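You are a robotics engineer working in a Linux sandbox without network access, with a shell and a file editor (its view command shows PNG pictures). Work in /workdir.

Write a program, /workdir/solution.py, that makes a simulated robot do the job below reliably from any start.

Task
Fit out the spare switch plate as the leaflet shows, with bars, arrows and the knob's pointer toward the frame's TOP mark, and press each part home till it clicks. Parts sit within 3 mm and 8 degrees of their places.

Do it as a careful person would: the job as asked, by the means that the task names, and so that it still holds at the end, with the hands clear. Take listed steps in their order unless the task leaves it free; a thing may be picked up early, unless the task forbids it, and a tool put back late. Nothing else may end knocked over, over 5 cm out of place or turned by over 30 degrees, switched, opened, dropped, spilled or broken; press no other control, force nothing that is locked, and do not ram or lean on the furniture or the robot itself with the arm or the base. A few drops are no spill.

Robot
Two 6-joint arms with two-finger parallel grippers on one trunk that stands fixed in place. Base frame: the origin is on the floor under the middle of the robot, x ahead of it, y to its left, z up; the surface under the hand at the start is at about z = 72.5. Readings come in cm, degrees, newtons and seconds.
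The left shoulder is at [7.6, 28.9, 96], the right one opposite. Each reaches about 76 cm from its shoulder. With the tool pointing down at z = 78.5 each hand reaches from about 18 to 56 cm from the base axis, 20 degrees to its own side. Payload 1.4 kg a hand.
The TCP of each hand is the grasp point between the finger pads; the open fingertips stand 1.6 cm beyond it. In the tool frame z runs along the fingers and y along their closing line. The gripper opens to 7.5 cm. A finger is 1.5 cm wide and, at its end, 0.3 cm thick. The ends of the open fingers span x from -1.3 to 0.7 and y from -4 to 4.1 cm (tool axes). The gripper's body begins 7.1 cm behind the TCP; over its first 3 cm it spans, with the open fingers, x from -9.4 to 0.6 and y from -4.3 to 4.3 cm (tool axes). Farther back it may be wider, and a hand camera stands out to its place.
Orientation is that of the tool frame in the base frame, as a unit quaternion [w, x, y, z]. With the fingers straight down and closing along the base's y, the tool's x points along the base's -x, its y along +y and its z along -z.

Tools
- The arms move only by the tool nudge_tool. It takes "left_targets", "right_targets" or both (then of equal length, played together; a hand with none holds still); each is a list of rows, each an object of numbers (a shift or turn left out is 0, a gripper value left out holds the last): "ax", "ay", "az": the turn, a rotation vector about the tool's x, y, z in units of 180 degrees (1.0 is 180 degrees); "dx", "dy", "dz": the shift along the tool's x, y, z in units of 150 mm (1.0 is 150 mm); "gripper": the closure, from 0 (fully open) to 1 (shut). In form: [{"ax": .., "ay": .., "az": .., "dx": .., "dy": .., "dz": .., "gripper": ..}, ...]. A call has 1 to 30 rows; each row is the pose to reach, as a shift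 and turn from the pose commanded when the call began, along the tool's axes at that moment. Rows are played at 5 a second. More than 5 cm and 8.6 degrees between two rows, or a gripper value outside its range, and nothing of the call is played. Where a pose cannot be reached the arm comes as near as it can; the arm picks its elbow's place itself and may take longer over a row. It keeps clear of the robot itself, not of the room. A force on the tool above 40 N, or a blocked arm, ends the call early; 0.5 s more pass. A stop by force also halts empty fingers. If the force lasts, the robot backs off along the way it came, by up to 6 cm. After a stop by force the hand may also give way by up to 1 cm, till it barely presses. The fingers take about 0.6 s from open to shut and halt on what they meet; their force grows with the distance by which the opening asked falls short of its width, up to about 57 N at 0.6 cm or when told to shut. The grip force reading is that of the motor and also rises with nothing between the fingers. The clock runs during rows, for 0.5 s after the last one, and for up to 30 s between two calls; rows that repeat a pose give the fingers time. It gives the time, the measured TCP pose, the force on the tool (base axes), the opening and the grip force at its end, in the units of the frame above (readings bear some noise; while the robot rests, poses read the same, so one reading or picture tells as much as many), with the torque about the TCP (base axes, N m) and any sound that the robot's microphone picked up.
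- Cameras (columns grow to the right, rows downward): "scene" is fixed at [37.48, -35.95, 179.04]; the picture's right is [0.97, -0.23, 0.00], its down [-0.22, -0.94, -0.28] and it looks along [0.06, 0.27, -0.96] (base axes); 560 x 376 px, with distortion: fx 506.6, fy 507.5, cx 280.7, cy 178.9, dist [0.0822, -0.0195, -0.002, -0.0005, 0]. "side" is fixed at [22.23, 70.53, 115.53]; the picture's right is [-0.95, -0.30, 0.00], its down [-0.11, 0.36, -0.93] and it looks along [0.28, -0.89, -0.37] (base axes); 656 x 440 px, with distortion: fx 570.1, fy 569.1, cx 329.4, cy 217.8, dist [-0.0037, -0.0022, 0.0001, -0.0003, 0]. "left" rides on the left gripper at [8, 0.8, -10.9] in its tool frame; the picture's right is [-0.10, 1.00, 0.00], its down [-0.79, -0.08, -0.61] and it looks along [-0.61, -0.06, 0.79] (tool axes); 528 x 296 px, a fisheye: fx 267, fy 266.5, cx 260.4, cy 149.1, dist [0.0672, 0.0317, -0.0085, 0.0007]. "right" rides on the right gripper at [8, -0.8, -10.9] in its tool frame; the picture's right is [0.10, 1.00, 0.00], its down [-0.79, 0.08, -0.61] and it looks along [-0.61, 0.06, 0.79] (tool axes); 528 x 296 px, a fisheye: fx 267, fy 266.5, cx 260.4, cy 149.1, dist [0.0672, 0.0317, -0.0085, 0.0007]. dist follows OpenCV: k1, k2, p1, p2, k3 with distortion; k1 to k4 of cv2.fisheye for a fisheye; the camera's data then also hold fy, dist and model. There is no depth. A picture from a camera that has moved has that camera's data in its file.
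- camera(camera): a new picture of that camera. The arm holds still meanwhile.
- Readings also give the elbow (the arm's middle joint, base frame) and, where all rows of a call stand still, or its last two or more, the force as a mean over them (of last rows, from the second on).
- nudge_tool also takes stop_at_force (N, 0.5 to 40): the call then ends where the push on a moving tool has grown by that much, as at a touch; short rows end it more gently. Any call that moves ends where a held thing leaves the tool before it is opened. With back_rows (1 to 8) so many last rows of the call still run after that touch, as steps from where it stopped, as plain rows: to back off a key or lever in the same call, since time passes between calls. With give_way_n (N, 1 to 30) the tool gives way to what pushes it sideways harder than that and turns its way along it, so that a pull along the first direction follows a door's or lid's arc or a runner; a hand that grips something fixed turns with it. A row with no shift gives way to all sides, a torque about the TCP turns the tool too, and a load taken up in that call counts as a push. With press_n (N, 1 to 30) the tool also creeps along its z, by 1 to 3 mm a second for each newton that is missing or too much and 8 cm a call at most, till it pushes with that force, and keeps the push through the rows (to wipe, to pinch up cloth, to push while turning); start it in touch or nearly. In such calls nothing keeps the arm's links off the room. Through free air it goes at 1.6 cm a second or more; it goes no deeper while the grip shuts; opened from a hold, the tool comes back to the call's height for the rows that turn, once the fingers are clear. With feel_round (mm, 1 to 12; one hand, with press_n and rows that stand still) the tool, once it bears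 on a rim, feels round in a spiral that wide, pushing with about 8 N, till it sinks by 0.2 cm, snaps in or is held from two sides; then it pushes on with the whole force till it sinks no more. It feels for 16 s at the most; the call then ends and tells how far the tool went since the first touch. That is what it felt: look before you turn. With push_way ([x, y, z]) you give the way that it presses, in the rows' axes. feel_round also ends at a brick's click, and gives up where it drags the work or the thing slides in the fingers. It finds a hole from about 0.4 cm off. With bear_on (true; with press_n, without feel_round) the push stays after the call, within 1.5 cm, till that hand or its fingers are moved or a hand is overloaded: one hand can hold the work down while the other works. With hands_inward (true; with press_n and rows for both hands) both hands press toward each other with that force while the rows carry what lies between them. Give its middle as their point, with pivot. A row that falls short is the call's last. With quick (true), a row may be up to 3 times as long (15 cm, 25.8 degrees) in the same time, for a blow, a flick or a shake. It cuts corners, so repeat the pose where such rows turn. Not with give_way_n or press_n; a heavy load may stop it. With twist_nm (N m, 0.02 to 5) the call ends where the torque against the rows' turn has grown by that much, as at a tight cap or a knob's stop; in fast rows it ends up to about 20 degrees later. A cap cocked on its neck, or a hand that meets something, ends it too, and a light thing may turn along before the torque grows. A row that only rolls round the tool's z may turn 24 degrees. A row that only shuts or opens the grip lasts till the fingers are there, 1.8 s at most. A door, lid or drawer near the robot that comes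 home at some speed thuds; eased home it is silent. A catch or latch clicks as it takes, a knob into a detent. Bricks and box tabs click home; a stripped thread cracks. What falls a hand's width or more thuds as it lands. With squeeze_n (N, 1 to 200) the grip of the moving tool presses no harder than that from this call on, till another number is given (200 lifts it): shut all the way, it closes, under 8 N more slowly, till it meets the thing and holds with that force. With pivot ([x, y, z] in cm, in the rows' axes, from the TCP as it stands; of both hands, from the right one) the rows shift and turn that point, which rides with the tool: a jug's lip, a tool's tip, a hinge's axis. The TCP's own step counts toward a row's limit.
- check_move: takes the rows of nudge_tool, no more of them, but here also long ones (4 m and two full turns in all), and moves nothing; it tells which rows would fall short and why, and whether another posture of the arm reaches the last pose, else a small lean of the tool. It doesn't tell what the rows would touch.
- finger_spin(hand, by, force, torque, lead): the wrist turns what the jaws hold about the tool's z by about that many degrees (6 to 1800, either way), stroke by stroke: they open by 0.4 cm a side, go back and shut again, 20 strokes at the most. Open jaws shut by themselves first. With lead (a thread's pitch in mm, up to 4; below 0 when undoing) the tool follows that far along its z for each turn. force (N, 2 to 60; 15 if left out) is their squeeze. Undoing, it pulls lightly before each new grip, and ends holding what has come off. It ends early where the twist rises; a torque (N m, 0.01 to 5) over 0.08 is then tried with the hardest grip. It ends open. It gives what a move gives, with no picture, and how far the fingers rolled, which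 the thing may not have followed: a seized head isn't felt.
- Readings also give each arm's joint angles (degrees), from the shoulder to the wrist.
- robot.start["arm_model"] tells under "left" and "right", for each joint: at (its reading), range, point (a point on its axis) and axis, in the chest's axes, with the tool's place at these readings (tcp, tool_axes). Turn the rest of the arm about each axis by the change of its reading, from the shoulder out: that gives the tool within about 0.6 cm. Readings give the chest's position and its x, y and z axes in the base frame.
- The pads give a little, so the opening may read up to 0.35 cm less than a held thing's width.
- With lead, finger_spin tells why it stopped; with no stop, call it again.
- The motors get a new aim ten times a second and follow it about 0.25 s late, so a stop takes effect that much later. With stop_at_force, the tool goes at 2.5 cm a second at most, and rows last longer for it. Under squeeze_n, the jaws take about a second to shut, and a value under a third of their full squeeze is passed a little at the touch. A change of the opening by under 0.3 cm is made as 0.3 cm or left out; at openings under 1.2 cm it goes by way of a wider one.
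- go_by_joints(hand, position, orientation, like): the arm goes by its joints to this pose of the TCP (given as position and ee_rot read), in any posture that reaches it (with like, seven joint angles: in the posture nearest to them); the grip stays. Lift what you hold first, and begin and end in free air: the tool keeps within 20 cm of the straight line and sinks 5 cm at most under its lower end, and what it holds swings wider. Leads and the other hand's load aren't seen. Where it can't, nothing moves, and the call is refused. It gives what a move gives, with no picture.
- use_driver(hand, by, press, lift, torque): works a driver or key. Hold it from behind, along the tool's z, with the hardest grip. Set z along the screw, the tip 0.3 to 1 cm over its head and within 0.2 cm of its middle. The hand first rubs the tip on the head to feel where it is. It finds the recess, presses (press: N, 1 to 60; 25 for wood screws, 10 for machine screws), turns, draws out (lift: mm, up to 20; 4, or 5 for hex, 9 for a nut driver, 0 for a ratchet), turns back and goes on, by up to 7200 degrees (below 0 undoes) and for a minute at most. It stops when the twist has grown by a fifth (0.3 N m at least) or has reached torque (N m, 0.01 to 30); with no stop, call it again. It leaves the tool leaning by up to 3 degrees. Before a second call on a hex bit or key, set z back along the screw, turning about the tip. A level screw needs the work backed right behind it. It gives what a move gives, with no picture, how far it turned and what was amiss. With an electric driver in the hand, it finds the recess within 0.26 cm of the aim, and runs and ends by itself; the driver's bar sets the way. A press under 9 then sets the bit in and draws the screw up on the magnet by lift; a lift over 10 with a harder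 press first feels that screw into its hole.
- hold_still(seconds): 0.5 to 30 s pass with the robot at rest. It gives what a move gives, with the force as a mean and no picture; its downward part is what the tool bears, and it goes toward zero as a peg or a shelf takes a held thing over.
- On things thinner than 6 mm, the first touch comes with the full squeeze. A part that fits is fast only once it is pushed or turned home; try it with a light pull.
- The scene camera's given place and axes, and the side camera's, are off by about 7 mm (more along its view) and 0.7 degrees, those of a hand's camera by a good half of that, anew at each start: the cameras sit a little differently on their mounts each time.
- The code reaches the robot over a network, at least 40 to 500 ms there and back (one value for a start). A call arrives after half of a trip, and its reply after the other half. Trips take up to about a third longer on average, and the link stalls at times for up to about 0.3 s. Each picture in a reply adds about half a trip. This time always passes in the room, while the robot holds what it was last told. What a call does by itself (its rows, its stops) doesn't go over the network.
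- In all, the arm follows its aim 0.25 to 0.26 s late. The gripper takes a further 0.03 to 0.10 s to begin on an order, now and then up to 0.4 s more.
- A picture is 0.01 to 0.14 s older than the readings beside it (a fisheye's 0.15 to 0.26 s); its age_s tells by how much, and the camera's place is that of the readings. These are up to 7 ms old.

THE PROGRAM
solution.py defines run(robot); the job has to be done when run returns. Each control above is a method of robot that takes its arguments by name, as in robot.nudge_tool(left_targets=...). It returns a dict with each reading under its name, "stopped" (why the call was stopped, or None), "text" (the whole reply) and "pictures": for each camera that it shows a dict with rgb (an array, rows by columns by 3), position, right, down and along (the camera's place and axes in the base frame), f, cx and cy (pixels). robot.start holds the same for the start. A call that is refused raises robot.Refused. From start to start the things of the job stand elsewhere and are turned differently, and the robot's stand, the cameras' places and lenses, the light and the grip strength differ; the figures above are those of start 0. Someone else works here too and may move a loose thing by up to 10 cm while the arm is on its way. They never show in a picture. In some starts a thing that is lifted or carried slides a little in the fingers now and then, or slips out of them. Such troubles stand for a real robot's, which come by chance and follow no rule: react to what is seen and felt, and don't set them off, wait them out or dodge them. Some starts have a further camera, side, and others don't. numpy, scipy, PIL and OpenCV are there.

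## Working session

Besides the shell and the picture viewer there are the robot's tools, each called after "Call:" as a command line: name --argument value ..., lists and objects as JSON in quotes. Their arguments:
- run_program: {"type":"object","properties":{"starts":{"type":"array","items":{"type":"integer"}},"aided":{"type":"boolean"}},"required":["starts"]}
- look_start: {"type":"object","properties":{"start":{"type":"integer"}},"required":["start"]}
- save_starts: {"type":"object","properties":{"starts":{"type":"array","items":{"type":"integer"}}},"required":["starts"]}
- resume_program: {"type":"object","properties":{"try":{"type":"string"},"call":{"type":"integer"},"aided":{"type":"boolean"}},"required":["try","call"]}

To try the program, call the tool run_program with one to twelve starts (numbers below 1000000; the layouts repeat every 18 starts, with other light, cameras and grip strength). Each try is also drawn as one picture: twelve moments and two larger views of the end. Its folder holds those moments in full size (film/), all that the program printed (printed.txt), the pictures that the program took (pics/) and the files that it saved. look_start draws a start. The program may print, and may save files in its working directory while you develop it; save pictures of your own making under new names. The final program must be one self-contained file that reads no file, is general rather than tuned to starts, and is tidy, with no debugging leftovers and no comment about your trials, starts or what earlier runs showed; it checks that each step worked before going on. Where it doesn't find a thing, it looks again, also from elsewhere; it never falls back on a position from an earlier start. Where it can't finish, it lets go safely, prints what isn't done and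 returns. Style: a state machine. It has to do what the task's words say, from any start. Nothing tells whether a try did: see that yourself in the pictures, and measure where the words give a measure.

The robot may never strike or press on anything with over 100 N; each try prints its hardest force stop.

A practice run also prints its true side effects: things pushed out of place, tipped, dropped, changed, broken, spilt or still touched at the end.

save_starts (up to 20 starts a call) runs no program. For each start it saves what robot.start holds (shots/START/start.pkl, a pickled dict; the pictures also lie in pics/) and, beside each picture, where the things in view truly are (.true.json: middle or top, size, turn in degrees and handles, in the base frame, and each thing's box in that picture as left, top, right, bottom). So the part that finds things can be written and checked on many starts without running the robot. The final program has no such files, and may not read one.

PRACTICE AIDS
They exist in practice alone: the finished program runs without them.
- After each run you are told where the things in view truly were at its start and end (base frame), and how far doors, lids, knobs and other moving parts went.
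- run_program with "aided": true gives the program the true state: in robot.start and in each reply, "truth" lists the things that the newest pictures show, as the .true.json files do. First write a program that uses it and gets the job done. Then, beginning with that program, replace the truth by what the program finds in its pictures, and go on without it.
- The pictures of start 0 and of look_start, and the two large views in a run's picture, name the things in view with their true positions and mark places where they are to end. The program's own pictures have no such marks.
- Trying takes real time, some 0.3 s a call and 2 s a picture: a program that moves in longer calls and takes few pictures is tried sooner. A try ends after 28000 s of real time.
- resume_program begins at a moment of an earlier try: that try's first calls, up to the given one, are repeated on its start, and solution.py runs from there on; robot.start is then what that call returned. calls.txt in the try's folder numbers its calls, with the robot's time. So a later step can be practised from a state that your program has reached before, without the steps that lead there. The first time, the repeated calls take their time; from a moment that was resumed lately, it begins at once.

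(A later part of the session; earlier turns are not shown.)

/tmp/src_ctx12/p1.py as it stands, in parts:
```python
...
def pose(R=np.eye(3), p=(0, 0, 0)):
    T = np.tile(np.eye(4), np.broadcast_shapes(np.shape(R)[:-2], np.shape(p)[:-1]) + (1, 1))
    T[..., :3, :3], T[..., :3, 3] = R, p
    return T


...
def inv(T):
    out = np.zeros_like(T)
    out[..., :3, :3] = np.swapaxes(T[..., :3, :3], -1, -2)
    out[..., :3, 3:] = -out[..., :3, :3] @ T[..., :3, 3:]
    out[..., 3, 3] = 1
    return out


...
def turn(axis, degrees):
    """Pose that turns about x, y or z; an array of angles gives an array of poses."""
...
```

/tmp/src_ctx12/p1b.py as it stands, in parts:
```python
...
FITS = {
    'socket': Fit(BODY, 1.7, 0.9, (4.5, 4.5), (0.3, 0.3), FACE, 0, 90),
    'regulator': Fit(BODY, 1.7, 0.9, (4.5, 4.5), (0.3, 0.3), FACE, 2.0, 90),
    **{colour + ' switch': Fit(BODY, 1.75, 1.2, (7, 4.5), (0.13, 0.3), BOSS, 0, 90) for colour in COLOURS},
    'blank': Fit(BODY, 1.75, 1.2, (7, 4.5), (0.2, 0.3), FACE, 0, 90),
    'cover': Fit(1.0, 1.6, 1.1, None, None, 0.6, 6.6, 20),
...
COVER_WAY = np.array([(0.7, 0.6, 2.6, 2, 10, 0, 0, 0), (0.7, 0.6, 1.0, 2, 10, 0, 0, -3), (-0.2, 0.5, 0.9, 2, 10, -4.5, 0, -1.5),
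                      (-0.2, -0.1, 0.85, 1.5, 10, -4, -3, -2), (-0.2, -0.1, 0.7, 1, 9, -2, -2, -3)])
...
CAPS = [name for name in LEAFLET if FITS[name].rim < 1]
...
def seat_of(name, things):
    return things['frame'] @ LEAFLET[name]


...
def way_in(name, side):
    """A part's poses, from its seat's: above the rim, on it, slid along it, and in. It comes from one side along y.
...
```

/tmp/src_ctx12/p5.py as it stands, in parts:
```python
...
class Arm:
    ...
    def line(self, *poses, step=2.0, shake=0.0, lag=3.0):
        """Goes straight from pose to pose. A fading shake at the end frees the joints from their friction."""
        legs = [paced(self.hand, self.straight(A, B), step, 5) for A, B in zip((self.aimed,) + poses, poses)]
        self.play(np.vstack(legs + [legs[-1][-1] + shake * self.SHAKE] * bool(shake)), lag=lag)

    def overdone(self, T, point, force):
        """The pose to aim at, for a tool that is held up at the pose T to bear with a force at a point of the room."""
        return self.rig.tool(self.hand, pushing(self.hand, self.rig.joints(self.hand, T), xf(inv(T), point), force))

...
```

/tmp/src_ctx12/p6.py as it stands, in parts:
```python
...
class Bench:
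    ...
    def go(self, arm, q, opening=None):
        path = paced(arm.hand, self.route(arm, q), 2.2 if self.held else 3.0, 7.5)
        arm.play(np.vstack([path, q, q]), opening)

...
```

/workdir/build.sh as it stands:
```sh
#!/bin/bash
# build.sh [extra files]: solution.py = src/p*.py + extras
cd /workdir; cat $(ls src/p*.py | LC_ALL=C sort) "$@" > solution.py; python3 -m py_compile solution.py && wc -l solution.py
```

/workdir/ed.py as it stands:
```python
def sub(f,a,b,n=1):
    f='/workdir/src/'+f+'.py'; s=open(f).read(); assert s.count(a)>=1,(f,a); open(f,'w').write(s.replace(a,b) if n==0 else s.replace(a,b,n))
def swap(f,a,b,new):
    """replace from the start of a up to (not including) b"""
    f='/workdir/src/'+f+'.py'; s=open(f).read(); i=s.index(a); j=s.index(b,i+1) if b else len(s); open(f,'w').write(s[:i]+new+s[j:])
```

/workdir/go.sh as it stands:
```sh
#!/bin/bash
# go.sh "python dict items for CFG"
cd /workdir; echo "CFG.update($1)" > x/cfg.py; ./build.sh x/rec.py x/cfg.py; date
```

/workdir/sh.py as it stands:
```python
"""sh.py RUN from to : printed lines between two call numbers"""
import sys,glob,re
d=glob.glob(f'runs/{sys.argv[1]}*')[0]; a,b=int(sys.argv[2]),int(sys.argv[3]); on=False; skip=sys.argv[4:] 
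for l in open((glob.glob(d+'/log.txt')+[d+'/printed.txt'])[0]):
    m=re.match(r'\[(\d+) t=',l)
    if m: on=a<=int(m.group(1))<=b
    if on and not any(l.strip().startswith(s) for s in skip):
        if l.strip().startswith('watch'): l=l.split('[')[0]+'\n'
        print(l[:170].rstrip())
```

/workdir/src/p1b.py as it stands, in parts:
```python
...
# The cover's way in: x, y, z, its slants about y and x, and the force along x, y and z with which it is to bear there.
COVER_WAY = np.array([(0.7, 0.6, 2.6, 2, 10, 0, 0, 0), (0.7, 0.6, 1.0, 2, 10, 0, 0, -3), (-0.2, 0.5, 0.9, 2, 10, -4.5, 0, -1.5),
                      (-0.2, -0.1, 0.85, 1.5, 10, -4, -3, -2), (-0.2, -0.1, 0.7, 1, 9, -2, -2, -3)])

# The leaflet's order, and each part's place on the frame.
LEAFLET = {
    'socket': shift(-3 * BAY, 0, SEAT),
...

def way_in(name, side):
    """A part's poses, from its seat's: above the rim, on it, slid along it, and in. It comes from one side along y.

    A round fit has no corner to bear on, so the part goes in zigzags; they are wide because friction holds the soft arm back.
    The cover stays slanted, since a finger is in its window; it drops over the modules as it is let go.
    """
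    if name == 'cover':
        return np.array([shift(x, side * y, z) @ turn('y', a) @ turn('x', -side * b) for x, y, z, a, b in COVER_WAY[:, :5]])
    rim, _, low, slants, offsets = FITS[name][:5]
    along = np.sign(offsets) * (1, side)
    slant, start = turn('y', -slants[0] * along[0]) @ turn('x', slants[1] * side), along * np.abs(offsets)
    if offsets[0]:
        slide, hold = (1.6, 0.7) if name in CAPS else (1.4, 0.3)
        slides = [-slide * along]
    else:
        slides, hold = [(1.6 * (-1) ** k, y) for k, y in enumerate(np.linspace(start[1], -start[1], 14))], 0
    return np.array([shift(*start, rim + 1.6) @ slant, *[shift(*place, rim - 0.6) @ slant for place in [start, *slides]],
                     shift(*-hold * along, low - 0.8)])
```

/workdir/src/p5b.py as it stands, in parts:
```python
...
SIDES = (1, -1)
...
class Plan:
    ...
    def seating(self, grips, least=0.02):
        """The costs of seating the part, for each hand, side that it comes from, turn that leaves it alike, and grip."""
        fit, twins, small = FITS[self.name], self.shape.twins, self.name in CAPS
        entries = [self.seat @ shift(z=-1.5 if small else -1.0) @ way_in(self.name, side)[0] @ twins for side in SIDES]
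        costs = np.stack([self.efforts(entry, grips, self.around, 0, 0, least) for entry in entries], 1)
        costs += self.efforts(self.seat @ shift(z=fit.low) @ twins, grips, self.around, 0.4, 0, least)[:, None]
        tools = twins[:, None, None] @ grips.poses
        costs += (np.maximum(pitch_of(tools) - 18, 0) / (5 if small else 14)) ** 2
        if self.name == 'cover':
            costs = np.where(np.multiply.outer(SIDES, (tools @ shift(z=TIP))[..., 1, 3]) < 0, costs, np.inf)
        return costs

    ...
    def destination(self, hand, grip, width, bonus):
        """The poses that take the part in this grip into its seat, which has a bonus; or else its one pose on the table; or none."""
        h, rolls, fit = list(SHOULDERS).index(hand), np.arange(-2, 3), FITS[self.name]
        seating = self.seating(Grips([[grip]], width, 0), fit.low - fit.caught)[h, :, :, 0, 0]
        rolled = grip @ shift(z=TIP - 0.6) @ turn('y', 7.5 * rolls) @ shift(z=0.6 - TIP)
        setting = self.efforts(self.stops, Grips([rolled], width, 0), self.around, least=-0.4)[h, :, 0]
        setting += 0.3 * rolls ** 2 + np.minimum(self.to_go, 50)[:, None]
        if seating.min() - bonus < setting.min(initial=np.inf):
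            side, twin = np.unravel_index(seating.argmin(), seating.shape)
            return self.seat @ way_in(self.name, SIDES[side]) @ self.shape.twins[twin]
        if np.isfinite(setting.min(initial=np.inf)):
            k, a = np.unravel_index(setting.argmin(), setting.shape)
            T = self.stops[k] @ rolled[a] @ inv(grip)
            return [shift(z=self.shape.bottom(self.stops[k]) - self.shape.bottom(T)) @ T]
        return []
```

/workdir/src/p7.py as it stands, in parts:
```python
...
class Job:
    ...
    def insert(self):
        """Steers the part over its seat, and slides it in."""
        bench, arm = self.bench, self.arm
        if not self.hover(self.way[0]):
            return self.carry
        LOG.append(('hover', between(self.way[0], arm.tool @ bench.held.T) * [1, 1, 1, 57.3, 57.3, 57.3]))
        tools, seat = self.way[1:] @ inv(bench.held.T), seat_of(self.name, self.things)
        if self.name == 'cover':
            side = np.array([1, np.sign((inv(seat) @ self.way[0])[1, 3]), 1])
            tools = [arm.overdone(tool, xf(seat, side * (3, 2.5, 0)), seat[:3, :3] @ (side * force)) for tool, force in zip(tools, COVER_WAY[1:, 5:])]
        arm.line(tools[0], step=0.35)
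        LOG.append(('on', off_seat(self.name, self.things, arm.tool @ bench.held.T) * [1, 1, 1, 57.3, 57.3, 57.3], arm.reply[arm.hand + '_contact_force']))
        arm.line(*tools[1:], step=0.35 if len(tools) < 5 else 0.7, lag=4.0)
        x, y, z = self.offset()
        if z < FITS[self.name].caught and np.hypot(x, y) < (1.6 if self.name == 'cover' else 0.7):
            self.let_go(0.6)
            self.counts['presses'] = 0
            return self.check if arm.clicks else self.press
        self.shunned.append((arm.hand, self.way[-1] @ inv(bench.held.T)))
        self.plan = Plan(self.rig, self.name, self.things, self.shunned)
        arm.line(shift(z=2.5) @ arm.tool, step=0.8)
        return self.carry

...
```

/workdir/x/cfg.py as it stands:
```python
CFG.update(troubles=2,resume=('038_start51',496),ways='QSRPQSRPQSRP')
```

```bash
cd /workdir; for r in runs/038_start{79,69,39,62,36,40,41,42}; do echo == $r; awk '/ guard (carry|gauge|insert|press|check)/{p=1} / knob /{p=0} p' $r/log.txt | grep -v "bearing\|settle\|watch" | cut -c1-170 | head -40; done
```

```text
== runs/038_start79
[844 t=1425 cpu=120] guard carry
    held [0.8, 0.85] [-0.03 -0.02 -0.02 -0.26 -0.35  0.16] 0.5
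    held [0.47, 0.5] [ 0.01  0.01 -0.01  0.05 -0.04  0.46] 0.5
[849 t=1431 cpu=121] guard gauge
    seen [-0.09  0.48  0.7   0.07 -0.32 -0.37] [2.2, -0.9, 3.9]
[859 t=1448 cpu=121] guard insert
    hover [-0.02 -0.15 -0.14 -0.43 -0.37 -0.09]
    on [ 0.04  0.53  0.79  6.47 -0.11 -0.02] [-2.1, 0.2, 2.9]
    seen [ 0.14  0.43  0.72  1.45 -0.53 -0.64] [-2.6, 0.9, 3.6]
[873 t=1484 cpu=123] guard carry
    held [0.65, 0.65] [-0.    0.03 -0.01  0.56  0.33  0.35] 0.5
    held [0.64, 0.67] [ 0.01  0.01 -0.01  0.16  0.16  0.2 ] 0.5
[879 t=1491 cpu=124] guard gauge
    seen [ 0.06 -0.23  0.76  0.68 -0.29 -0.01] [1.0, -0.6, 3.3]
[889 t=1508 cpu=125] guard insert
    hover [-0.06  0.07  0.05  0.12 -0.38 -0.04]
    on [ 0.   -0.28  0.65 -5.72 -0.38  0.06] [0.5, 0.9, 2.1]
    seen [ 0.02 -0.02  0.01 -0.41 -0.12  0.67] [1.8, -1.5, 1.6]
[906 t=1546 cpu=126] guard press
    tips left [-17.1   46.53  81.94  50.05  -7.84  72.93]
    in line or loose [(0.57, 0.86), (0.56, 0.85)] [ 0.01 -0.01  0.09  0.09 -0.49 -0.11] [ 0.07 -0.04  0.03  0.07 -0.84  0.14]
    inspect guard 0.57 0.85 99 [ 0.01 -0.01  0.06  0.   -0.66 -0.02]
    press 5 [48.17 18.99 77.51] [-2.0, 1.0, 5.8] 0
    press 11 [48.16 18.97 77.43] [3.4, -1.7, 10.2] 0
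    ODD 914 {'heard': 'snap'}
    press 16 [48.06 18.8  77.28] [4.5, -0.3, 13.2] 1
[916 t=1563 cpu=128] guard check
    in line or loose [(0.64, 0.83), (0.63, 0.82)] [ 0.01 -0.01 -0.06 -0.31 -0.46  0.86] [-0.   -0.02 -0.04 -0.2  -0.51  0.78]
    inspect guard 0.64 0.81 105 [ 0.01 -0.01 -0.07 -0.27 -0.48  0.73]
[919 t=1567 cpu=131] guard choose
== runs/038_start69
[761 t=1286 cpu=124] guard carry
    held [0.4, 0.38] [ 0.1  -0.02  0.08 -0.07  1.    0.59] 0.49
    held [0.69, 0.72] [ 0.    0.03 -0.02  0.41  0.41  0.6 ] 0.49
[766 t=1295 cpu=124] guard set_down
[771 t=1304 cpu=124] guard look
    observe guard [('guard', 0.91, 0.94), ('guard', 0.92, 0.94)]
    around [('frame', 0.52, 190), ('cover', 0.68, 256)]
    camera [ 0.01  0.01  0.01  0.04 -0.06  0.  ]
[774 t=1309 cpu=125] guard grasp
    pick left 0.52 [-41.37  39.14 106.39  29.31  -0.68 -98.15] [0.05 0.   1.35] [-0.  0. -1.]
    observe guard [('guard', 0.96, 0.93)]
    around [('frame', 0.57, 253), ('cover', 0.69, 296)]
    camera [-0.01  0.    0.04 -0.02  0.1   0.01]
    gripped [-0.04  0.08  0.03] 0.49
[786 t=1344 cpu=126] guard carry
    held [0.93, 0.96] [-0.08 -0.04 -0.03 -0.64  0.42  0.4 ] 0.49
    held [0.62, 0.69] [-0.01 -0.01 -0.01  0.41  0.19  0.09] 0.49
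[791 t=1353 cpu=127] guard gauge
    seen [-0.    0.48  0.7  -0.24 -0.03 -0.46] [-1.8, 0.9, 2.8]
[801 t=1372 cpu=129] guard insert
    hover [ 0.04 -0.17 -0.17 -0.72 -0.32 -0.24]
    on [ 0.08  0.48  0.72  6.02 -0.23 -0.2 ] [-0.3, -0.3, 2.4]
    seen [ 0.1   0.27  0.69  1.43  0.42 -0.27] [-4.0, 0.7, 3.3]
[815 t=1408 cpu=131] guard carry
    held [0.75, 0.7] [-0.    0.03 -0.01  0.66  0.05  0.42] 0.49
    held [0.79, 0.77] [ 0.01  0.02 -0.01  0.27  0.05  0.29] 0.49
[820 t=1414 cpu=131] guard gauge
    seen [ 0.15  0.56  0.72 -0.08 -0.06 -0.36] [2.0, -1.4, 3.1]
[831 t=1434 cpu=132] guard insert
    hover [ 0.    0.04 -0.04 -0.17  0.07  0.11]
    on [-0.    0.54  0.74  6.23 -0.18  0.11] [-1.9, 1.5, 2.2]
    seen [-0.14 -0.01  0.11  0.72 -0.02  0.15] [-3.5, 1.8, 1.7]
[846 t=1471 cpu=134] guard press
    tips left [-34.75  57.18  61.39  50.45  -6.14  47.88]
    in line or loose [(0.74, 0.86), (0.77, 0.89)] [-0.01  0.03  0.13  1.71  0.27  1.27] [-0.09  0.02  0.24  2.04  0.64  1.17]
    inspect guard 0.74 0.84 114 [-0.01  0.02  0.1   1.45 -0.02  1.34]
    press 5 [47.12  2.64 77.47] [-7.4, 5.0, 4.7] 0
    press 11 [46.95  2.58 77.28] [-6.2, 3.7, 9.0] 0
    press 16 [46.94  2.59 77.13] [0.7, -0.5, 14.8] 0
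    ODD 855 {'heard': 'snap'}
== runs/038_start39
[950 t=1679 cpu=145] guard carry
    held [0.56, 0.54] [-0.04  0.06 -0.02  0.4   0.28 -0.81] 0.5
    held [0.8, 0.77] [ 0.04 -0.05  0.   -1.2  -0.97 -1.07] 0.5
[956 t=1689 cpu=146] guard set_down
[961 t=1698 cpu=146] guard look
    observe guard [('guard', 0.84, 0.93), ('guard', 0.84, 0.93)]
    around [('frame', 0.65, 135), ('cover', 0.69, 268)]
    camera [-0.   -0.01 -0.05 -0.05  0.   -0.  ]
[965 t=1702 cpu=147] guard grasp
    pick left 0.52 [-44.41  67.46  53.86  69.91  -0.28 -12.61] [-0.02 -0.    1.35] [ 0.13  0.   -0.99]
    observe guard [('guard', 0.98, 0.98)]
    around [('frame', 0.53, 113), ('cover', 0.59, 219)]
    camera [ 0.01  0.01  0.    0.13 -0.15 -0.  ]
    gripped [0.02 0.01 0.16] 0.5
[977 t=1737 cpu=148] guard carry
    held [0.98, 0.98] [-0.04  0.01 -0.03  0.3  -0.26 -0.61] 0.5
    held [0.9, 0.94] [-0.01  0.02 -0.03  0.15  0.2   0.7 ] 0.5
[983 t=1747 cpu=149] guard gauge
    seen [-0.04  0.66  0.64  0.69  0.49  0.27] [-2.6, 0.3, 0.9]
[993 t=1766 cpu=151] guard insert
    hover [ 0.17 -0.01  0.24  0.13 -0.25 -0.51]
    on [ 0.1   0.54  0.75  6.4  -0.39  0.06] [-1.6, 0.6, 1.8]
    seen [-0.43  0.18  0.66  0.23  0.25  0.14] [-1.6, 1.3, 4.4]
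[1007 t=1802 cpu=154] guard carry
    held [0.93, 0.93] [ 0.01  0.    0.02  0.25 -0.35 -0.12] 0.5
    held [0.86, 0.84] [ 0.02  0.02 -0.    0.38 -0.37  0.22] 0.5
[1012 t=1808 cpu=155] guard gauge
    seen [ 0.07  0.54  0.65  0.11 -0.4  -0.23] [0.2, 1.1, 2.7]
[1022 t=1826 cpu=155] guard insert
    hover [ 0.05 -0.01 -0.1  -0.18  0.13  0.15]
    on [ 0.06  0.6   0.77  6.31 -0.03  0.19] [0.6, -0.7, 2.6]
    seen [-0.12  0.    0.11 -0.11 -0.41 -0.27] [1.9, -0.7, 1.7]
[1037 t=1864 cpu=158] guard press
    tips left [ -16.93   64.97   50.04   66.73   -6.4  -105.88]
    in line or loose [(0.95, 0.96), (0.94, 0.95)] [-0.   -0.01  0.21  0.18 -0.   -0.1 ] [-0.02 -0.04  0.18  0.24  0.15 -0.06]
    inspect guard 0.95 0.96 124 [-0.   -0.01  0.21  0.17  0.22 -0.12]
    press 5 [53.8  10.89 77.6 ] [5.1, -2.0, 4.9] 0
    press 11 [53.78 11.01 77.53] [1.6, -1.2, 11.0] 0
    ODD 1045 {'heard': 'snap'}
    press 16 [53.76 11.15 77.35] [-1.2, 0.7, 15.9] 1
== runs/038_start62
[805 t=1536 cpu=116] guard carry
    held [0.71, 0.73] [-0.08 -0.05 -0.04 -0.59  0.45  0.4 ] 0.49
    held [0.54, 0.54] [ 0.03  0.01 -0.02  0.24 -0.3   0.57] 0.49
[810 t=1544 cpu=116] guard gauge
    seen [ 0.01  0.69  0.66  0.11 -0.45 -0.17] [1.0, 0.0, 3.2]
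[821 t=1564 cpu=117] guard insert
    hover [-0.09 -0.01  0.12 -0.04  0.03  0.05]
    on [ 0.02  0.58  0.75  6.53 -0.05  0.09] [-3.1, 0.2, 3.0]
    seen [ 0.2   0.32  0.72  1.02 -0.44  0.25] [-2.7, 0.7, 4.8]
[836 t=1603 cpu=119] guard carry
    held [0.62, 0.64] [ 0.    0.01 -0.02  0.22  0.27  0.29] 0.49
    held [0.62, 0.61] [-0.   -0.   -0.02 -0.06  0.45  0.13] 0.49
[842 t=1611 cpu=120] guard gauge
    seen [-0.11 -0.28  0.76  0.43  0.18  0.06] [-1.1, 0.0, 2.7]
[852 t=1630 cpu=121] guard insert
    hover [-0.03  0.03  0.07 -0.16 -0.37 -0.01]
    on [ 0.02 -0.21  0.7  -5.68 -0.2   0.04] [0.5, -0.3, 1.5]
    seen [ 0.1   0.    0.02  0.22 -0.39  0.4 ] [0.6, -0.2, 2.3]
[869 t=1671 cpu=122] guard press
    tips left [-10.65  44.41  85.75  49.64  -8.15  79.96]
    in line or loose [(0.78, 0.91), (0.78, 0.91)] [ 0.01 -0.    0.11 -0.02 -0.48  0.01] [ 0.02 -0.01  0.1   0.29 -0.17  0.91]
    inspect guard 0.78 0.89 103 [ 0.01 -0.    0.09 -0.17 -0.63 -0.1 ]
    press 5 [47.14 23.22 77.53] [0.7, 0.0, 4.0] 0
    press 11 [47.09 23.19 77.43] [1.1, -0.4, 11.3] 0
    press 16 [47.06 23.22 77.39] [2.1, -0.3, 16.2] 0
    ODD 878 {'heard': 'snap'}
    press 20 [47.02 23.2  77.24] [-1.8, 0.5, 19.0] 1
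[880 t=1691 cpu=124] guard check
    in line or loose [(0.82, 0.95), (0.82, 0.95)] [-0.01  0.01 -0.01  0.72  0.23  1.58] [-0.03 -0.    0.02  0.74 -0.3   1.17]
    inspect guard 0.82 0.93 101 [-0.   -0.   -0.02  0.58 -0.16  1.23]
[883 t=1694 cpu=127] guard choose
== runs/038_start36
[839 t=1557 cpu=133] guard carry
    held [0.93, 0.97] [ 0.09  0.07  0.01 -0.01 -0.53  0.1 ] 0.49
    held [0.91, 0.98] [ 0.02  0.02 -0.01  0.53 -0.4  -0.37] 0.49
[845 t=1566 cpu=134] guard set_down
[850 t=1575 cpu=134] guard look
    observe guard [('guard', 0.55, 0.82), ('guard', 0.54, 0.81)]
    around [('knob', 0.96, 84), ('cover', 0.0, 0)]
    camera [ 0.02  0.    0.02 -0.01 -0.09 -0.02]
[853 t=1578 cpu=134] guard grasp
    pick left 0.52 [-59.5   61.16  63.19  53.56  -0.55  89.17] [0.05 0.   1.35] [-0.  0. -1.]
    observe guard [('guard', 1.0, 0.97)]
    around [('knob', 0.0, 0), ('cover', 0.0, 0)]
    camera [ 0.    0.   -0.03  0.   -0.01  0.01]
    gripped [-0.11 -0.   -0.07] 0.49
[868 t=1619 cpu=135] guard carry
    held [0.9, 0.88] [-0.05 -0.03 -0.04 -0.02  0.06  1.27] 0.49
    held [0.84, 0.83] [ 0.02  0.01 -0.02  0.25 -0.24  0.48] 0.49
[873 t=1627 cpu=136] guard gauge
    seen [ 0.05  0.51  0.69 -0.13  0.17  0.22] [2.3, -0.7, 3.5]
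[883 t=1645 cpu=137] guard insert
    hover [-0.02  0.04  0.1   0.07  0.1  -0.21]
    on [-0.02  0.48  0.78  6.24 -0.05 -0.28] [-0.6, 0.6, 3.9]
    seen [ 0.33  0.58  0.7   1.45 -0.08 -0.69] [-2.7, 0.2, 4.3]
[897 t=1681 cpu=139] guard carry
    held [0.8, 0.82] [ 0.01  0.01 -0.01  0.12  0.13  0.2 ] 0.49
    held [0.85, 0.86] [ 0.02 -0.   -0.02 -0.18 -0.07  0.21] 0.49
[902 t=1687 cpu=140] guard gauge
    seen [-0.01 -0.23  0.77  0.37  0.09  0.42] [0.4, 0.4, 3.8]
[912 t=1705 cpu=141] guard insert
    hover [-0.06  0.06  0.23 -0.01 -0.4   0.39]
    on [ 0.08 -0.22  0.63 -5.69 -0.54  0.01] [0.4, 0.4, 2.1]
    seen [ 0.05  0.01  0.06  0.21 -0.23 -0.15] [-0.2, -0.1, 3.2]
[927 t=1743 cpu=141] guard press
    tips left [-23.56  47.62  79.55  47.88  -7.62  66.23]
    in line or loose [(0.92, 0.9), (0.93, 0.91)] [ 0.01  0.    0.12  0.69 -0.57  0.29] [ 0.02 -0.03  0.1   0.81 -0.78  0.35]
    inspect guard 0.92 0.91 99 [ 0.01 -0.    0.08  0.54 -0.78  0.44]
    press 5 [47.97 15.22 77.5 ] [0.5, -0.4, 5.0] 0
    press 11 [47.9  15.17 77.36] [3.7, -2.5, 11.8] 0
    ODD 935 {'heard': 'snap'}
    press 16 [47.78 15.08 77.19] [0.6, 0.0, 14.6] 1
== runs/038_start40
[955 t=1705 cpu=145] guard carry
    held [0.91, 0.92] [-0.03  0.08 -0.02  0.23 -0.07 -0.1 ] 0.52
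    held [0.92, 0.95] [ 0.01 -0.   -0.02 -0.   -0.01 -0.16] 0.52
[960 t=1714 cpu=146] guard set_down
[965 t=1723 cpu=146] guard look
    observe guard [('guard', 0.84, 0.93), ('guard', 0.84, 0.93)]
    around [('frame', 0.83, 89), ('cover', 0.92, 149)]
    camera [-0.01 -0.07 -0.07 -0.45 -0.14 -0.02]
[968 t=1726 cpu=146] guard grasp
    pick left 0.52 [-51.66  41.34 102.11  34.21  -2.3   93.13] [0.05 0.   1.35] [-0.  0. -1.]
    observe guard [('guard', 0.9, 0.93)]
    around [('frame', 0.54, 13), ('cover', 0.88, 56)]
    camera [ 0.02 -0.02  0.05 -0.23 -0.07  0.05]
    gripped [ 0.   -0.11  0.04] 0.52
[981 t=1764 cpu=148] guard carry
    held [0.85, 0.86] [-0.11  0.   -0.08 -0.05 -0.38  0.96] 0.52
    held [0.55, 0.59] [ 0.02 -0.02 -0.    0.   -0.23  0.07] 0.52
[986 t=1771 cpu=148] guard gauge
    seen [-0.1   0.55  0.66  0.13  0.04  0.13] [-3.1, 2.0, 3.2]
[1000 t=1799 cpu=149] guard insert
    hover [ 0.03 -0.   -0.17 -0.08  0.18  0.04]
    on [ 0.17  0.55  0.69  6.42 -0.14  0.05] [0.9, -1.6, 2.0]
    seen [ 0.03 -0.    0.08  0.1   0.21 -0.64] [-1.9, 0.9, 0.8]
[1016 t=1836 cpu=150] guard press
    tips left [-27.97  52.45  70.46  49.8   -8.39  49.01]
    in line or loose [(0.88, 0.95), (0.84, 0.9)] [ 0.01  0.01  0.1   1.38 -0.05 -0.46] [ 0.11 -0.03 -0.   -1.15  0.2   0.44]
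    inspect guard 0.88 0.94 99 [ 0.01  0.01  0.07  1.11 -0.23 -0.43]
    press 5 [47.07  7.48 77.56] [3.6, -1.3, 3.5] 0
    press 11 [47.03  7.54 77.36] [1.6, -0.8, 9.7] 0
    press 16 [46.97  7.55 77.26] [1.0, -1.0, 15.1] 0
    press 20 [46.99  7.57 77.13] [2.0, -2.0, 18.5] 0
    ODD 1026 {'heard': 'snap'}
    press 24 [46.92  7.51 76.96] [-2.7, 1.5, 22.2] 1
[1028 t=1856 cpu=152] guard check
    in line or loose [(0.86, 0.92), (0.91, 0.96)] [-0.   -0.01 -0.03  0.6   0.38 -0.05] [ 0.05 -0.04 -0.1   1.74  0.15  0.17]
    inspect guard 0.86 0.95 103 [ 0.    0.   -0.05  1.2   0.22  0.05]
[1031 t=1859 cpu=155] guard choose
== runs/038_start41
[794 t=1595 cpu=124] guard carry
    held [0.75, 0.77] [-0.07 -0.03 -0.05 -0.57 -0.18  0.45] 0.49
    held [0.69, 0.7] [ 0.02  0.    0.02 -0.22  0.01  0.31] 0.49
[799 t=1604 cpu=125] guard set_down
[804 t=1614 cpu=125] guard look
    observe guard [('guard', 0.61, 0.88), ('guard', 0.6, 0.88)]
    around [('frame', 0.53, 177), ('cover', 0.71, 280)]
    camera [-0.01 -0.01  0.   -0.08  0.07  0.01]
[808 t=1628 cpu=126] guard grasp
    pick left 0.52 [-51.28  42.89 100.34  39.13  -0.19 100.53] [-0.05 -0.    1.35] [ 0.  0. -1.]
    observe guard [('guard', 0.88, 0.94)]
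    around [('frame', 0.0, 0), ('cover', 0.0, 0)]
    camera [ 0.   -0.   -0.   -0.03  0.02  0.  ]
    gripped [ 0.01 -0.04  0.03] 0.49
[819 t=1658 cpu=127] guard carry
    held [0.93, 0.93] [-0.03 -0.01 -0.05  0.22 -0.31 -0.38] 0.49
    held [0.83, 0.81] [ 0.01 -0.01 -0.02 -0.15  0.24 -0.05] 0.49
[825 t=1672 cpu=128] guard gauge
    seen [-0.04  0.64  0.67  0.16 -0.08  0.12] [-1.2, 0.2, 3.5]
[835 t=1692 cpu=129] guard insert
    hover [ 0.07  0.03  0.14 -0.17 -0.18  0.2 ]
    on [ 0.09  0.62  0.76  6.23 -0.26 -0.3 ] [2.7, -0.2, 4.1]
    seen [-0.03  0.51  0.73  1.23 -0.44 -0.34] [-3.2, 0.7, 4.5]
[848 t=1730 cpu=131] guard carry
    held [0.84, 0.83] [ 0.02  0.01 -0.01  0.36  0.27 -0.33] 0.49
    held [0.9, 0.88] [-0.    0.03 -0.01  0.42  0.31  0.18] 0.49
[854 t=1738 cpu=132] guard gauge
    seen [ 0.07 -0.23  0.74  0.47  0.05 -0.16] [2.4, -0.8, 4.9]
[864 t=1759 cpu=133] guard insert
    hover [-0.07  0.03  0.06  0.32  0.3  -0.14]
    on [-0.07 -0.16  0.71 -5.61  0.05 -0.08] [2.8, -0.4, 2.3]
    seen [-0.05  0.05  0.03 -0.07 -0.07 -0.02] [1.5, -0.2, 1.9]
[880 t=1800 cpu=134] guard press
    tips left [ -16.92   49.4    77.1    58.39    7.34 -105.97]
    in line or loose [(0.9, 0.93), (0.93, 0.95)] [0.   0.01 0.06 0.21 0.43 0.7 ] [0.04 0.02 0.1  0.39 0.72 0.93]
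    inspect guard 0.9 0.93 98 [-0.    0.01  0.06  0.2   0.47  0.7 ]
    press 5 [49.31 12.87 77.63] [-1.1, -0.4, 4.1] 0
    press 11 [49.31 12.95 77.55] [0.5, -0.5, 10.7] 0
    ODD 888 {'heard': 'snap'}
    press 16 [49.23 12.96 77.38] [1.1, -0.8, 15.9] 1
== runs/038_start42
[806 t=1544 cpu=123] guard carry
    held [0.88, 0.94] [ 0.03  0.04  0.01  0.02 -0.35  0.57] 0.49
    held [0.88, 0.92] [-0.01  0.   -0.01  0.03  0.28 -0.07] 0.49
[811 t=1551 cpu=124] guard set_down
[816 t=1561 cpu=124] guard look
    observe guard [('guard', 0.95, 0.97), ('guard', 0.95, 0.97)]
    around [('frame', 0.95, 75), ('cover', 0.94, 90)]
    camera [ 0.01  0.01  0.06 -0.02 -0.07 -0.04]
[819 t=1565 cpu=125] guard grasp
    pick left 0.52 [-43.12  48.01  88.83  39.72  -1.25 -43.87] [0.05 0.   1.35] [-0.  0. -1.]
    observe guard [('guard', 0.84, 0.87)]
    around [('frame', 0.83, 88), ('cover', 0.88, 170)]
    camera [-0.01 -0.    0.08 -0.01  0.01 -0.01]
    gripped [ 0.03 -0.08 -0.09] 0.49
[831 t=1602 cpu=126] guard carry
    held [0.93, 0.95] [-0.02 -0.02 -0.02 -0.16 -0.4   0.61] 0.49
    held [0.8, 0.83] [ 0.02  0.02 -0.01  0.43 -0.04  0.91] 0.49
[836 t=1610 cpu=127] guard gauge
    seen [ 0.01  0.46  0.59  0.31 -0.12  0.31] [1.6, -1.1, 3.7]
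[847 t=1630 cpu=128] guard insert
    hover [-0.07 -0.15 -0.07 -0.09 -0.02  0.01]
    on [-0.06  0.64  0.76  6.32 -0.09  0.25] [4.0, -3.9, 2.3]
    seen [ 0.3   0.45  0.69  1.54  0.64 -0.49] [-2.6, 1.0, 4.1]
[860 t=1667 cpu=129] guard carry
    held [0.81, 0.81] [ 0.   -0.01  0.   -0.22  0.08  0.02] 0.49
    held [0.81, 0.81] [-0.   -0.   -0.01 -0.27  0.21 -0.24] 0.49
[865 t=1673 cpu=130] guard gauge
    seen [-0.   -0.18  0.66  0.42 -0.42  0.12] [1.5, 0.5, 2.7]
[875 t=1692 cpu=131] guard insert
    hover [ 0.06  0.12  0.12  0.21 -0.29 -0.16]
    on [ 0.04 -0.38  0.72 -5.79 -0.13  0.01] [1.9, -1.1, 2.8]
    seen [ 0.06 -0.01  0.04 -0.04 -0.28 -0.08] [2.4, -1.3, 2.5]
[891 t=1733 cpu=132] guard press
    tips left [-23.02  46.58  80.9   44.71  -7.78  55.32]
    in line or loose [(0.98, 0.94), (0.97, 0.93)] [ 0.01 -0.    0.03  0.92 -0.67  0.39] [-0.01 -0.05  0.05  1.08 -0.78  0.56]
    inspect guard 0.98 0.94 98 [ 0.01 -0.    0.01  0.9  -0.79  0.42]
    press 5 [47.53 13.65 77.45] [0.6, -0.5, 4.3] 0
    press 11 [47.47 13.57 77.35] [4.4, -0.5, 10.0] 0
    ODD 900 {'heard': 'snap'}
    press 16 [47.42 13.67 77.1 ] [-2.8, 1.3, 13.9] 1
```

```bash
cd /workdir; cat > t45.py <<'E'
import re,glob,sys,collections,numpy as np
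rows=collections.defaultdict(list)
for f in sorted(sum([glob.glob(f'runs/{p}*/log.txt') for p in sys.argv[1:]],[])):
    L=open(f).read().split('\n'); cur=None
    for i,l in enumerate(L):
        m=re.match(r'\[(\d+) t=\d+ cpu=\d+\] (.*) (\w+)$',l)
        if m:
            if cur and cur.get('on') is not None: cur['next']=m[3]; rows[cur['name'].split()[-1]].append(cur)
            cur=dict(name=m[2],n=m[1],run=f.split('/')[1]) if m[3]=='insert' else None
        elif cur is not None:
            for k in('on','seen','hover'):
                if l.startswith('    '+k+' '): cur[k]=np.array(re.search(r'\[(.*?)\]',l)[1].split(),float)
np.set_printoptions(precision=2,suppress=True,linewidth=200)
for k,R in rows.items():
    for s in(1,-1):
        S=[r for r in R if np.sign(r['on'][1])==s]; bad=[r for r in S if r['next'] not in('press','check')]
        if S: print(k,'side',s,len(S),'failed',len(bad),'mean on',np.mean([r['on'] for r in S],0))
        for r in bad: print('     ',r['run'],r['n'],r['name'],'on',r['on'],'seen',r.get('seen'),r['next'])
E
python3 t45.py 035 038
```

```text
socket side 1 15 failed 1 mean on [ 0.26  0.4   2.47  4.78 -4.46  0.21]
      038_start69 72 socket on [ 0.08  0.39  2.73  5.1  -4.27  0.24] seen [-0.14  0.27  2.66  1.84 -0.49 -0.01] carry
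socket side -1 9 failed 0 mean on [ 0.33 -0.12  2.48 -4.1  -4.66 -0.22]
regulator side 1 14 failed 0 mean on [ 0.33  0.43  2.41  4.83 -4.59  0.21]
regulator side -1 9 failed 0 mean on [ 0.32 -0.18  2.44 -4.18 -4.63 -0.21]
switch side 1 42 failed 5 mean on [ 0.    0.29  2.3   4.11 -0.72  0.01]
      035_start30 205 blue switch on [ 0.43  0.57  2.38  5.07 -8.02  0.13] seen [ 0.5   0.09  2.16  0.67 -2.93  1.05] carry
      038_start40 234 blue switch on [ 0.29  0.1   3.21 -3.33 -8.81 -0.26] seen [-0.14  1.43  2.58  2.74 -3.85  0.38] carry
      038_start41 195 blue switch on [ 0.32  0.45  2.26  4.75 -7.48  0.08] seen [ 0.33 -0.16  2.01  0.54 -2.61  0.24] carry
      038_start79 175 blue switch on [ 0.22  0.54  3.16  4.83 -8.61  0.38] seen [-0.48  0.01  1.93  0.75 -0.85  0.37] carry
      038_start79 192 blue switch on [ 0.08  0.32  1.99  4.89 -6.96  0.46] seen [-0.01 -0.06  1.86  0.46 -1.99  0.42] carry
switch side -1 40 failed 8 mean on [ 0.03 -0.36  2.31 -4.21  1.85  0.01]
      038_start40 334 yellow switch on [ 0.07 -0.59  2.42 -5.2   6.57  0.31] seen [ 0.28 -0.6   2.41 -1.45 -2.18  0.32] carry
      038_start40 350 yellow switch on [-0.06 -0.64  2.34 -5.23  6.58  0.03] seen [ 0.28 -0.44  2.33 -1.69 -2.11  0.71] carry
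      038_start40 476 red switch on [-0.05 -0.52  2.4  -4.98  6.72  0.05] seen [ 0.36 -0.49  2.39 -1.06 -3.07 -0.63] carry
      038_start40 493 red switch on [-0.05 -0.49  2.3  -5.06  6.89  0.41] seen [ 0.45 -0.38  2.31 -1.06 -1.99  0.47] carry
      038_start69 344 red switch on [ 0.01 -0.68  2.31 -5.31  6.52 -0.11] seen [ 0.4  -0.47  2.32 -1.63 -2.21  0.26] carry
      038_start69 361 red switch on [-0.07 -0.54  2.34 -4.85  6.73  0.03] seen [ 0.38 -0.31  2.29 -1.5  -2.55  0.25] carry
      038_start73 352 red switch on [-0.04 -0.57  2.46 -5.03  6.23  0.44] seen [ 0.32 -0.44  2.41 -1.1  -2.58  0.1 ] carry
      038_start73 370 red switch on [ 0.03 -0.53  2.5  -4.8   6.37  0.  ] seen [ 0.36 -0.32  2.44 -1.32 -1.49  0.52] carry
blank side 1 13 failed 0 mean on [-0.1   0.26  2.26  4.37  1.6  -0.05]
blank side -1 11 failed 2 mean on [-0.17 -0.42  2.31 -4.79  7.01  0.18]
      035_start30 471 blank on [-0.13 -0.42  2.2  -4.69  6.94  0.21] seen [ 0.18 -0.53  2.32 -1.03 -1.64 -0.05] carry
      035_start34 465 blank on [-0.11 -0.58  2.47 -4.78  6.58  0.1 ] seen [ 0.23 -0.59  2.53 -1.32 -2.77  0.54] carry
cover side 1 14 failed 4 mean on [ 0.33  0.58  1.06 -9.32  1.95  0.19]
      038_start39 443 cover on [ 0.59  0.51  1.13 -9.46  1.36 -0.08] seen [-0.22 -0.31  1.06 -6.97 -0.47 -0.57] carry
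      038_start51 496 cover on [ 0.12  0.8   1.23 -8.69  2.54  0.07] seen [-1.33  0.15  0.93 -6.54  3.    0.31] carry
      038_start51 516 cover on [ 0.07  0.9   1.3  -8.55  2.11  0.08] seen [-1.18 -0.02  0.71 -6.8   1.34 -0.75] carry
      038_start73 800 cover on [-0.07  0.51  0.99 -9.16  2.46  0.66] seen [-0.16  0.86  1.06 -6.08  2.23 -2.13] carry
cover side -1 9 failed 1 mean on [-0.44 -0.57  0.99  9.31 -1.78  0.16]
      035_start33 467 cover on [-0.08 -0.79  1.24  8.96 -2.15  0.31] seen [ 1.35  0.15  0.93  5.88 -2.01  0.34] carry
rocker side 1 16 failed 0 mean on [-0.18  0.59  0.34 -4.13 -4.43 -0.12]
rocker side -1 38 failed 0 mean on [-0.12 -0.35  0.35  4.82 -2.29  0.07]
guard side 1 15 failed 10 mean on [ 0.05  0.53  0.75  6.3  -0.15 -0.05]
      035_start30 895 guard on [ 0.11  0.45  0.71  6.04 -0.25 -0.1 ] seen [ 0.12  0.26  0.69  1.08  0.1  -0.39] carry
      035_start30 925 guard on [ 0.09  0.49  0.71  6.33 -0.29 -0.22] seen [-0.08  0.19  0.67  1.26  0.02 -0.04] carry
      035_start32 902 guard on [-0.01  0.39  0.77  6.05  0.09 -0.27] seen [ 0.05  0.29  0.66  1.51  0.08 -0.16] carry
      038_start36 883 guard on [-0.02  0.48  0.78  6.24 -0.05 -0.28] seen [ 0.33  0.58  0.7   1.45 -0.08 -0.69] carry
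      038_start39 993 guard on [ 0.1   0.54  0.75  6.4  -0.39  0.06] seen [-0.43  0.18  0.66  0.23  0.25  0.14] carry
      038_start41 835 guard on [ 0.09  0.62  0.76  6.23 -0.26 -0.3 ] seen [-0.03  0.51  0.73  1.23 -0.44 -0.34] carry
      038_start42 847 guard on [-0.06  0.64  0.76  6.32 -0.09  0.25] seen [ 0.3   0.45  0.69  1.54  0.64 -0.49] carry
      038_start62 821 guard on [ 0.02  0.58  0.75  6.53 -0.05  0.09] seen [ 0.2   0.32  0.72  1.02 -0.44  0.25] carry
      038_start69 801 guard on [ 0.08  0.48  0.72  6.02 -0.23 -0.2 ] seen [ 0.1   0.27  0.69  1.43  0.42 -0.27] carry
      038_start79 859 guard on [ 0.04  0.53  0.79  6.47 -0.11 -0.02] seen [ 0.14  0.43  0.72  1.45 -0.53 -0.64] carry
guard side -1 14 failed 1 mean on [ 0.02 -0.24  0.71 -5.62 -0.18  0.03]
      035_start61 850 guard on [ 0.   -0.27  1.11 -5.77 -0.04  0.23] seen [-0.22 -0.06  0.51 -1.    0.74  0.12] carry
knob side 1 10 failed 1 mean on [ 0.03  0.56  0.85 -3.7  -0.08  0.01]
      035_start34 937 knob on [ 0.08  0.53  0.8  -3.6  -0.   -0.15] seen [-0.19  0.05  0.9  -0.54 -1.06  0.12] carry
knob side -1 12 failed 2 mean on [ 0.06 -0.28  0.82  4.28 -0.23 -0.02]
      038_start69 902 knob on [ 0.08 -0.31  0.82  4.35 -0.39 -0.06] seen [-0.09  0.41  0.91  1.64 -0.46  0.04] carry
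      038_start69 935 knob on [ 0.11 -0.23  0.8   4.5  -0.36 -0.09] seen [ 0.07  0.45  0.88  1.51 -0.33 -0.08] carry
```

```bash
cd /workdir; cat t40.py; python3 sh.py 038_start40 320 385 | cut -c1-190; python3 t40.py 038_start40 334 346
```

```text
exec(open('off.py').read())
run=sys.argv[1]; n0,n1=int(sys.argv[2]),int(sys.argv[3])
job,state=load(run,n0); b=job.bench; r=b.robot.r
print({k:xf(T,SHAPES[k].centre) for k,T in b.things.items()})
for k in range(n0,n1):
    e=r.log[k-r.base]
    if e[0]=='camera': print(k+1,'camera',r.files[k-r.base][-14:]); continue
    h=next((h for h in b.arms if h+'_targets' in e[1]),job.arm.hand if job.arm else 'left'); a=b.arms[h]
    a.note(e[2]); print(k+1,e[0],h,len(e[1].get(h+'_targets',[])),'tip',xf(a.tool,TIP*UP),a.q,e[2][h+'_contact_force'],e[2][h+'_gripper_width'],'z',a.tool[:3,2],'x',a.tool[:3,0])
[329 t=576 cpu=47] yellow switch carry
    held [0.72, 0.71] [-0.    0.02 -0.12  0.29 -0.17  0.09] 4.4
    held [0.83, 0.94] [-0.03  0.06 -0.01  0.41  1.84  0.48] 4.4
[334 t=586 cpu=47] yellow switch insert
    bearing [0.81] 619
    watch True 1.0 66
    settle [-0.   -0.01 -0.12]
    bearing [0.85] 500
    watch True 0.97 66
    hover [ 0.04 -0.02  0.12  0.68 -0.63 -0.12]
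    on [ 0.07 -0.59  2.42 -5.2   6.57  0.31] [-2.3, -0.6, 2.4]
    bearing [0.86] 498
    watch True 1.0 66
    seen [ 0.28 -0.6   2.41 -1.45 -2.18  0.32] [-3.0, -3.3, 5.2]
[345 t=605 cpu=49] yellow switch carry
    held [0.92, 0.92] [-0.03  0.    0.05  0.41  0.32  0.37] 4.4
    held [0.93, 0.93] [-0.02  0.01  0.02  0.33  0.32  0.22] 4.4
[350 t=609 cpu=50] yellow switch insert
    bearing [0.77, 0.88] 448
    watch True 1.0 66
    settle [-0.07 -0.07  0.06]
    bearing [0.84] 416
    watch True 0.98 66
    hover [ 0.09 -0.05 -0.05  0.21  0.01  0.  ]
    on [-0.06 -0.64  2.34 -5.23  6.58  0.03] [5.1, 2.5, -0.7]
    bearing [0.87] 478
    watch True 0.98 66
    seen [ 0.28 -0.44  2.33 -1.69 -2.11  0.71] [-3.5, -5.0, 4.9]
[362 t=630 cpu=52] yellow switch carry
    held [0.96, 0.96] [ 0.01 -0.   -0.02  0.11 -0.23  0.21] 4.4
    held [0.9, 0.9] [ 0.    0.   -0.    0.06 -0.21  0.19] 4.4
[369 t=642 cpu=52] yellow switch set_down
[374 t=649 cpu=52] yellow switch look
    observe yellow switch [('yellow switch', 0.67, 0.77), ('yellow switch', 0.64, 0.78), ('yellow rocker', 0.05, 0.46)]
    around [('frame', 0.38, 517)]
    camera [-0.03 -0.03 -0.15  0.02  0.25 -0.01]
[377 t=652 cpu=53] yellow switch grasp
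    pick left 4.47 [-45.19  40.66 101.01  28.97  -3.95  13.08] [-0.18  0.    1.9 ] [ 0.13  0.   -0.99]
    settle [-0.04 -0.02 -0.16]
    observe yellow switch [('yellow switch', 0.73, 0.86)]
    around [('frame', 0.5, 451)]
    camera [-0.07  0.1  -0.05  0.44  0.16  0.01]
    settle [-0.11 -0.02 -0.11]
    gripped [ 0.05 -0.11  0.1 ] 4.4
{'rest': array([60.93,  5.54, 73.9 ]), 'cover': array([61.21,  5.47, 75.6 ]), 'frame': array([46.92,  1.  , 74.48]), 'board': array([ 66.97, -33.47,  73.55]), 'guard': array([ 32.15, -42.74,  73.5 ]), 'yellow rocker': array([ 67.66, -28.2 ,  74.56]), 'red switch': array([ 32.15, -13.93,  73.53]), 'red rocker': array([ 67.02, -33.4 ,  74.56]), 'blank': array([ 36.34, -33.66,  73.51]), 'knob': array([54.97, 16.65, 73.24]), 'socket': array([46.92,  7.75, 75.64]), 'regulator': array([46.92,  1.  , 76.08]), 'blue switch': array([46.92,  4.38, 75.84])}
335 hold_still right 0 tip [46.88 -1.89 82.58] [ 20.98  43.87  93.24  22.71  34.62 108.21] [-0.1, 0.4, -0.6] 4.4 z [ 0.06  0.62 -0.78] x [-0.06  0.78  0.62]
336 camera /380_right.png
337 nudge_tool right 16 tip [47.09 -2.09 80.41] [ 21.65  45.53  93.98  20.22  31.01 108.87] [0.0, 0.3, 0.0] 4.4 z [ 0.08  0.58 -0.81] x [-0.06  0.82  0.58]
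338 hold_still right 0 tip [47.12 -2.13 80.42] [ 21.59  45.55  93.91  20.31  31.03 108.81] [-1.5, -0.6, 0.7] 4.4 z [ 0.08  0.58 -0.81] x [-0.06  0.82  0.58]
339 hold_still right 0 tip [47.12 -2.13 80.42] [ 21.59  45.55  93.91  20.31  31.03 108.81] [-1.4, -0.6, -0.8] 4.4 z [ 0.08  0.58 -0.81] x [-0.06  0.82  0.58]
340 camera /385_right.png
341 nudge_tool right 7 tip [47.35 -1.98 78.71] [ 21.84  47.77  94.53  16.4   30.39 108.54] [-2.3, -0.6, 2.4] 4.4 z [ 0.1   0.58 -0.81] x [-0.07  0.82  0.57]
342 nudge_tool right 15 tip [47.3  -1.93 78.61] [ 19.51  51.27  94.02  13.58  39.89 109.37] [-2.8, -3.2, 5.2] 4.4 z [ 0.04  0.69 -0.72] x [-0.04  0.72  0.69]
343 hold_still right 0 tip [47.3  -1.93 78.61] [ 19.51  51.27  94.02  13.58  39.89 109.37] [-3.0, -3.3, 5.2] 4.4 z [ 0.04  0.69 -0.72] x [-0.04  0.72  0.69]
344 camera /389_right.png
345 nudge_tool right 6 tip [47.35 -2.01 80.76] [ 19.41  48.29  93.55  17.38  39.86 109.32] [-2.5, -0.7, -2.3] 4.4 z [ 0.04  0.69 -0.73] x [-0.03  0.73  0.69]
346 hold_still right 0 tip [47.32 -2.   80.73] [ 19.4   48.4   93.48  17.42  40.   109.22] [0.4, -0.6, -1.0] 4.4 z [ 0.04  0.69 -0.72] x [-0.03  0.72  0.69]
```

```bash
cd /workdir; python3 - <<'E'
from ed import *
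swap('p1b','def way_in(name, side):',None,'''def way_in(name, side):
    """A part's poses, from its seat's: above the rim, on it, slid along it, and in; and the forces that it is to bear with besides.

    It comes from one side along y. A round fit has no corner to bear on, so the part goes in zigzags; they are wide because
    friction holds the soft arm back. The cover stays slanted, since a finger is in its window; it drops as it is let go.
    """
    rim, _, low, slants, offsets = FITS[name][:5]
    if name == 'cover':
        rows = COVER_WAY
    else:
        (x, y), way = offsets, np.sign(offsets[0])
        if not way:
            slides, hold = [(1.6 * (-1) ** k, along, 0) for k, along in enumerate(np.linspace(y, -y, 14))], 0
        else:
            slides, hold = ([(-1.6 * way, -1.6, 0)], 0.7) if name in CAPS else ([(-1.4 * way, -1.4, -2.5)], 0.3)
        slant = -slants[0] * way, slants[1]
        rows = [(x, y, rim + 1.6, *slant, 0, 0, 0), *[(*place, rim - 0.6, *slant, 0, force, 0) for *place, force in [(x, y, 0), *slides]],
                (-hold * way, -hold, low - 0.8, 0, 0, 0, 0, 0)]
    rows = np.multiply(rows, (1, side, 1, 1, side, 1, side, 1))
    return pose(p=rows[:, :3]) @ turn('y', rows[:, 3]) @ turn('x', rows[:, 4]), rows[:, 5:]
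''')
swap('p1b',"COVER_WAY = np.array(","\n# The leaflet's order",'''COVER_WAY = [(0.7, 0.6, 2.6, 2, -10, 0, 0, 0), (0.7, 0.6, 1.0, 2, -10, 0, 0, -3), (-0.2, 0.5, 0.9, 2, -10, -4.5, 0, -1.5),
             (-0.2, -0.1, 0.85, 1.5, -10, -4, -3, -2), (-0.2, -0.1, 0.7, 1, -9, -2, -2, -3)]
''')
sub('p5b',"way_in(self.name, side)[0] @ twins","way_in(self.name, side)[0][0] @ twins")
sub('p5b',"way_in(self.name, SIDES[side]) @","way_in(self.name, SIDES[side])[0] @")
sub('p5b','''        if self.name == 'cover':
            costs = np.where(''','''        if self.name == 'guard':
            costs[:, SIDES.index(1)] += 3  # from the other side, its one thick pin dips in first
        if self.name == 'cover':
            costs = np.where(''')
swap('p7',"        tools, seat = self.way[1:] @ inv(bench.held.T)","        arm.line(tools[0]",'''        seat = seat_of(self.name, self.things)
        forces = way_in(self.name, np.sign((inv(seat) @ self.way[0])[1, 3]))[1] @ seat[:3, :3].T
        tools = [arm.overdone(T @ inv(bench.held.T), T[:3, 3], force) for T, force in zip(self.way[1:], forces[1:])]
''')
E
cat > /tmp/cmp.py <<'E'
import glob,numpy as np
def load(d):
    g={}
    for f in sorted(glob.glob(d+'/p*.py'))[:2]: exec(open(f).read(),g)
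    return g
a,b=load('/tmp/src_ctx12'),load('/workdir/src')
for n in a['LEAFLET']:
    for s in(1,-1): print(n,s,np.abs(a['way_in'](n,s)-b['way_in'](n,s)[0]).max().round(6),np.abs(b['way_in'](n,s)[1]).sum(0),end=' | ')
    print()
E
python3 /tmp/cmp.py; ./go.sh "troubles=8,repeat=9"
```

```text
socket 1 0.0 [0.  2.5 0. ] | socket -1 0.0 [0.  2.5 0. ] | 
regulator 1 0.0 [0.  2.5 0. ] | regulator -1 0.0 [0.  2.5 0. ] | 
blue switch 1 0.0 [0.  2.5 0. ] | blue switch -1 0.0 [0.  2.5 0. ] | 
yellow switch 1 0.0 [0.  2.5 0. ] | yellow switch -1 0.0 [0.  2.5 0. ] | 
red switch 1 0.0 [0.  2.5 0. ] | red switch -1 0.0 [0.  2.5 0. ] | 
blank 1 0.0 [0.  2.5 0. ] | blank -1 0.0 [0.  2.5 0. ] | 
cover 1 0.0 [10.5  5.   9.5] | cover -1 0.0 [10.5  5.   9.5] | 
blue rocker 1 0.0 [0. 0. 0.] | blue rocker -1 0.0 [0. 0. 0.] | 
yellow rocker 1 0.0 [0. 0. 0.] | yellow rocker -1 0.0 [0. 0. 0.] | 
red rocker 1 0.0 [0. 0. 0.] | red rocker -1 0.0 [0. 0. 0.] | 
guard 1 0.0 [0. 0. 0.] | guard -1 0.0 [0. 0. 0.] | 
knob 1 0.0 [0. 0. 0.] | knob -1 0.0 [0. 0. 0.] | 
2092 solution.py
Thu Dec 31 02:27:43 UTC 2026
```

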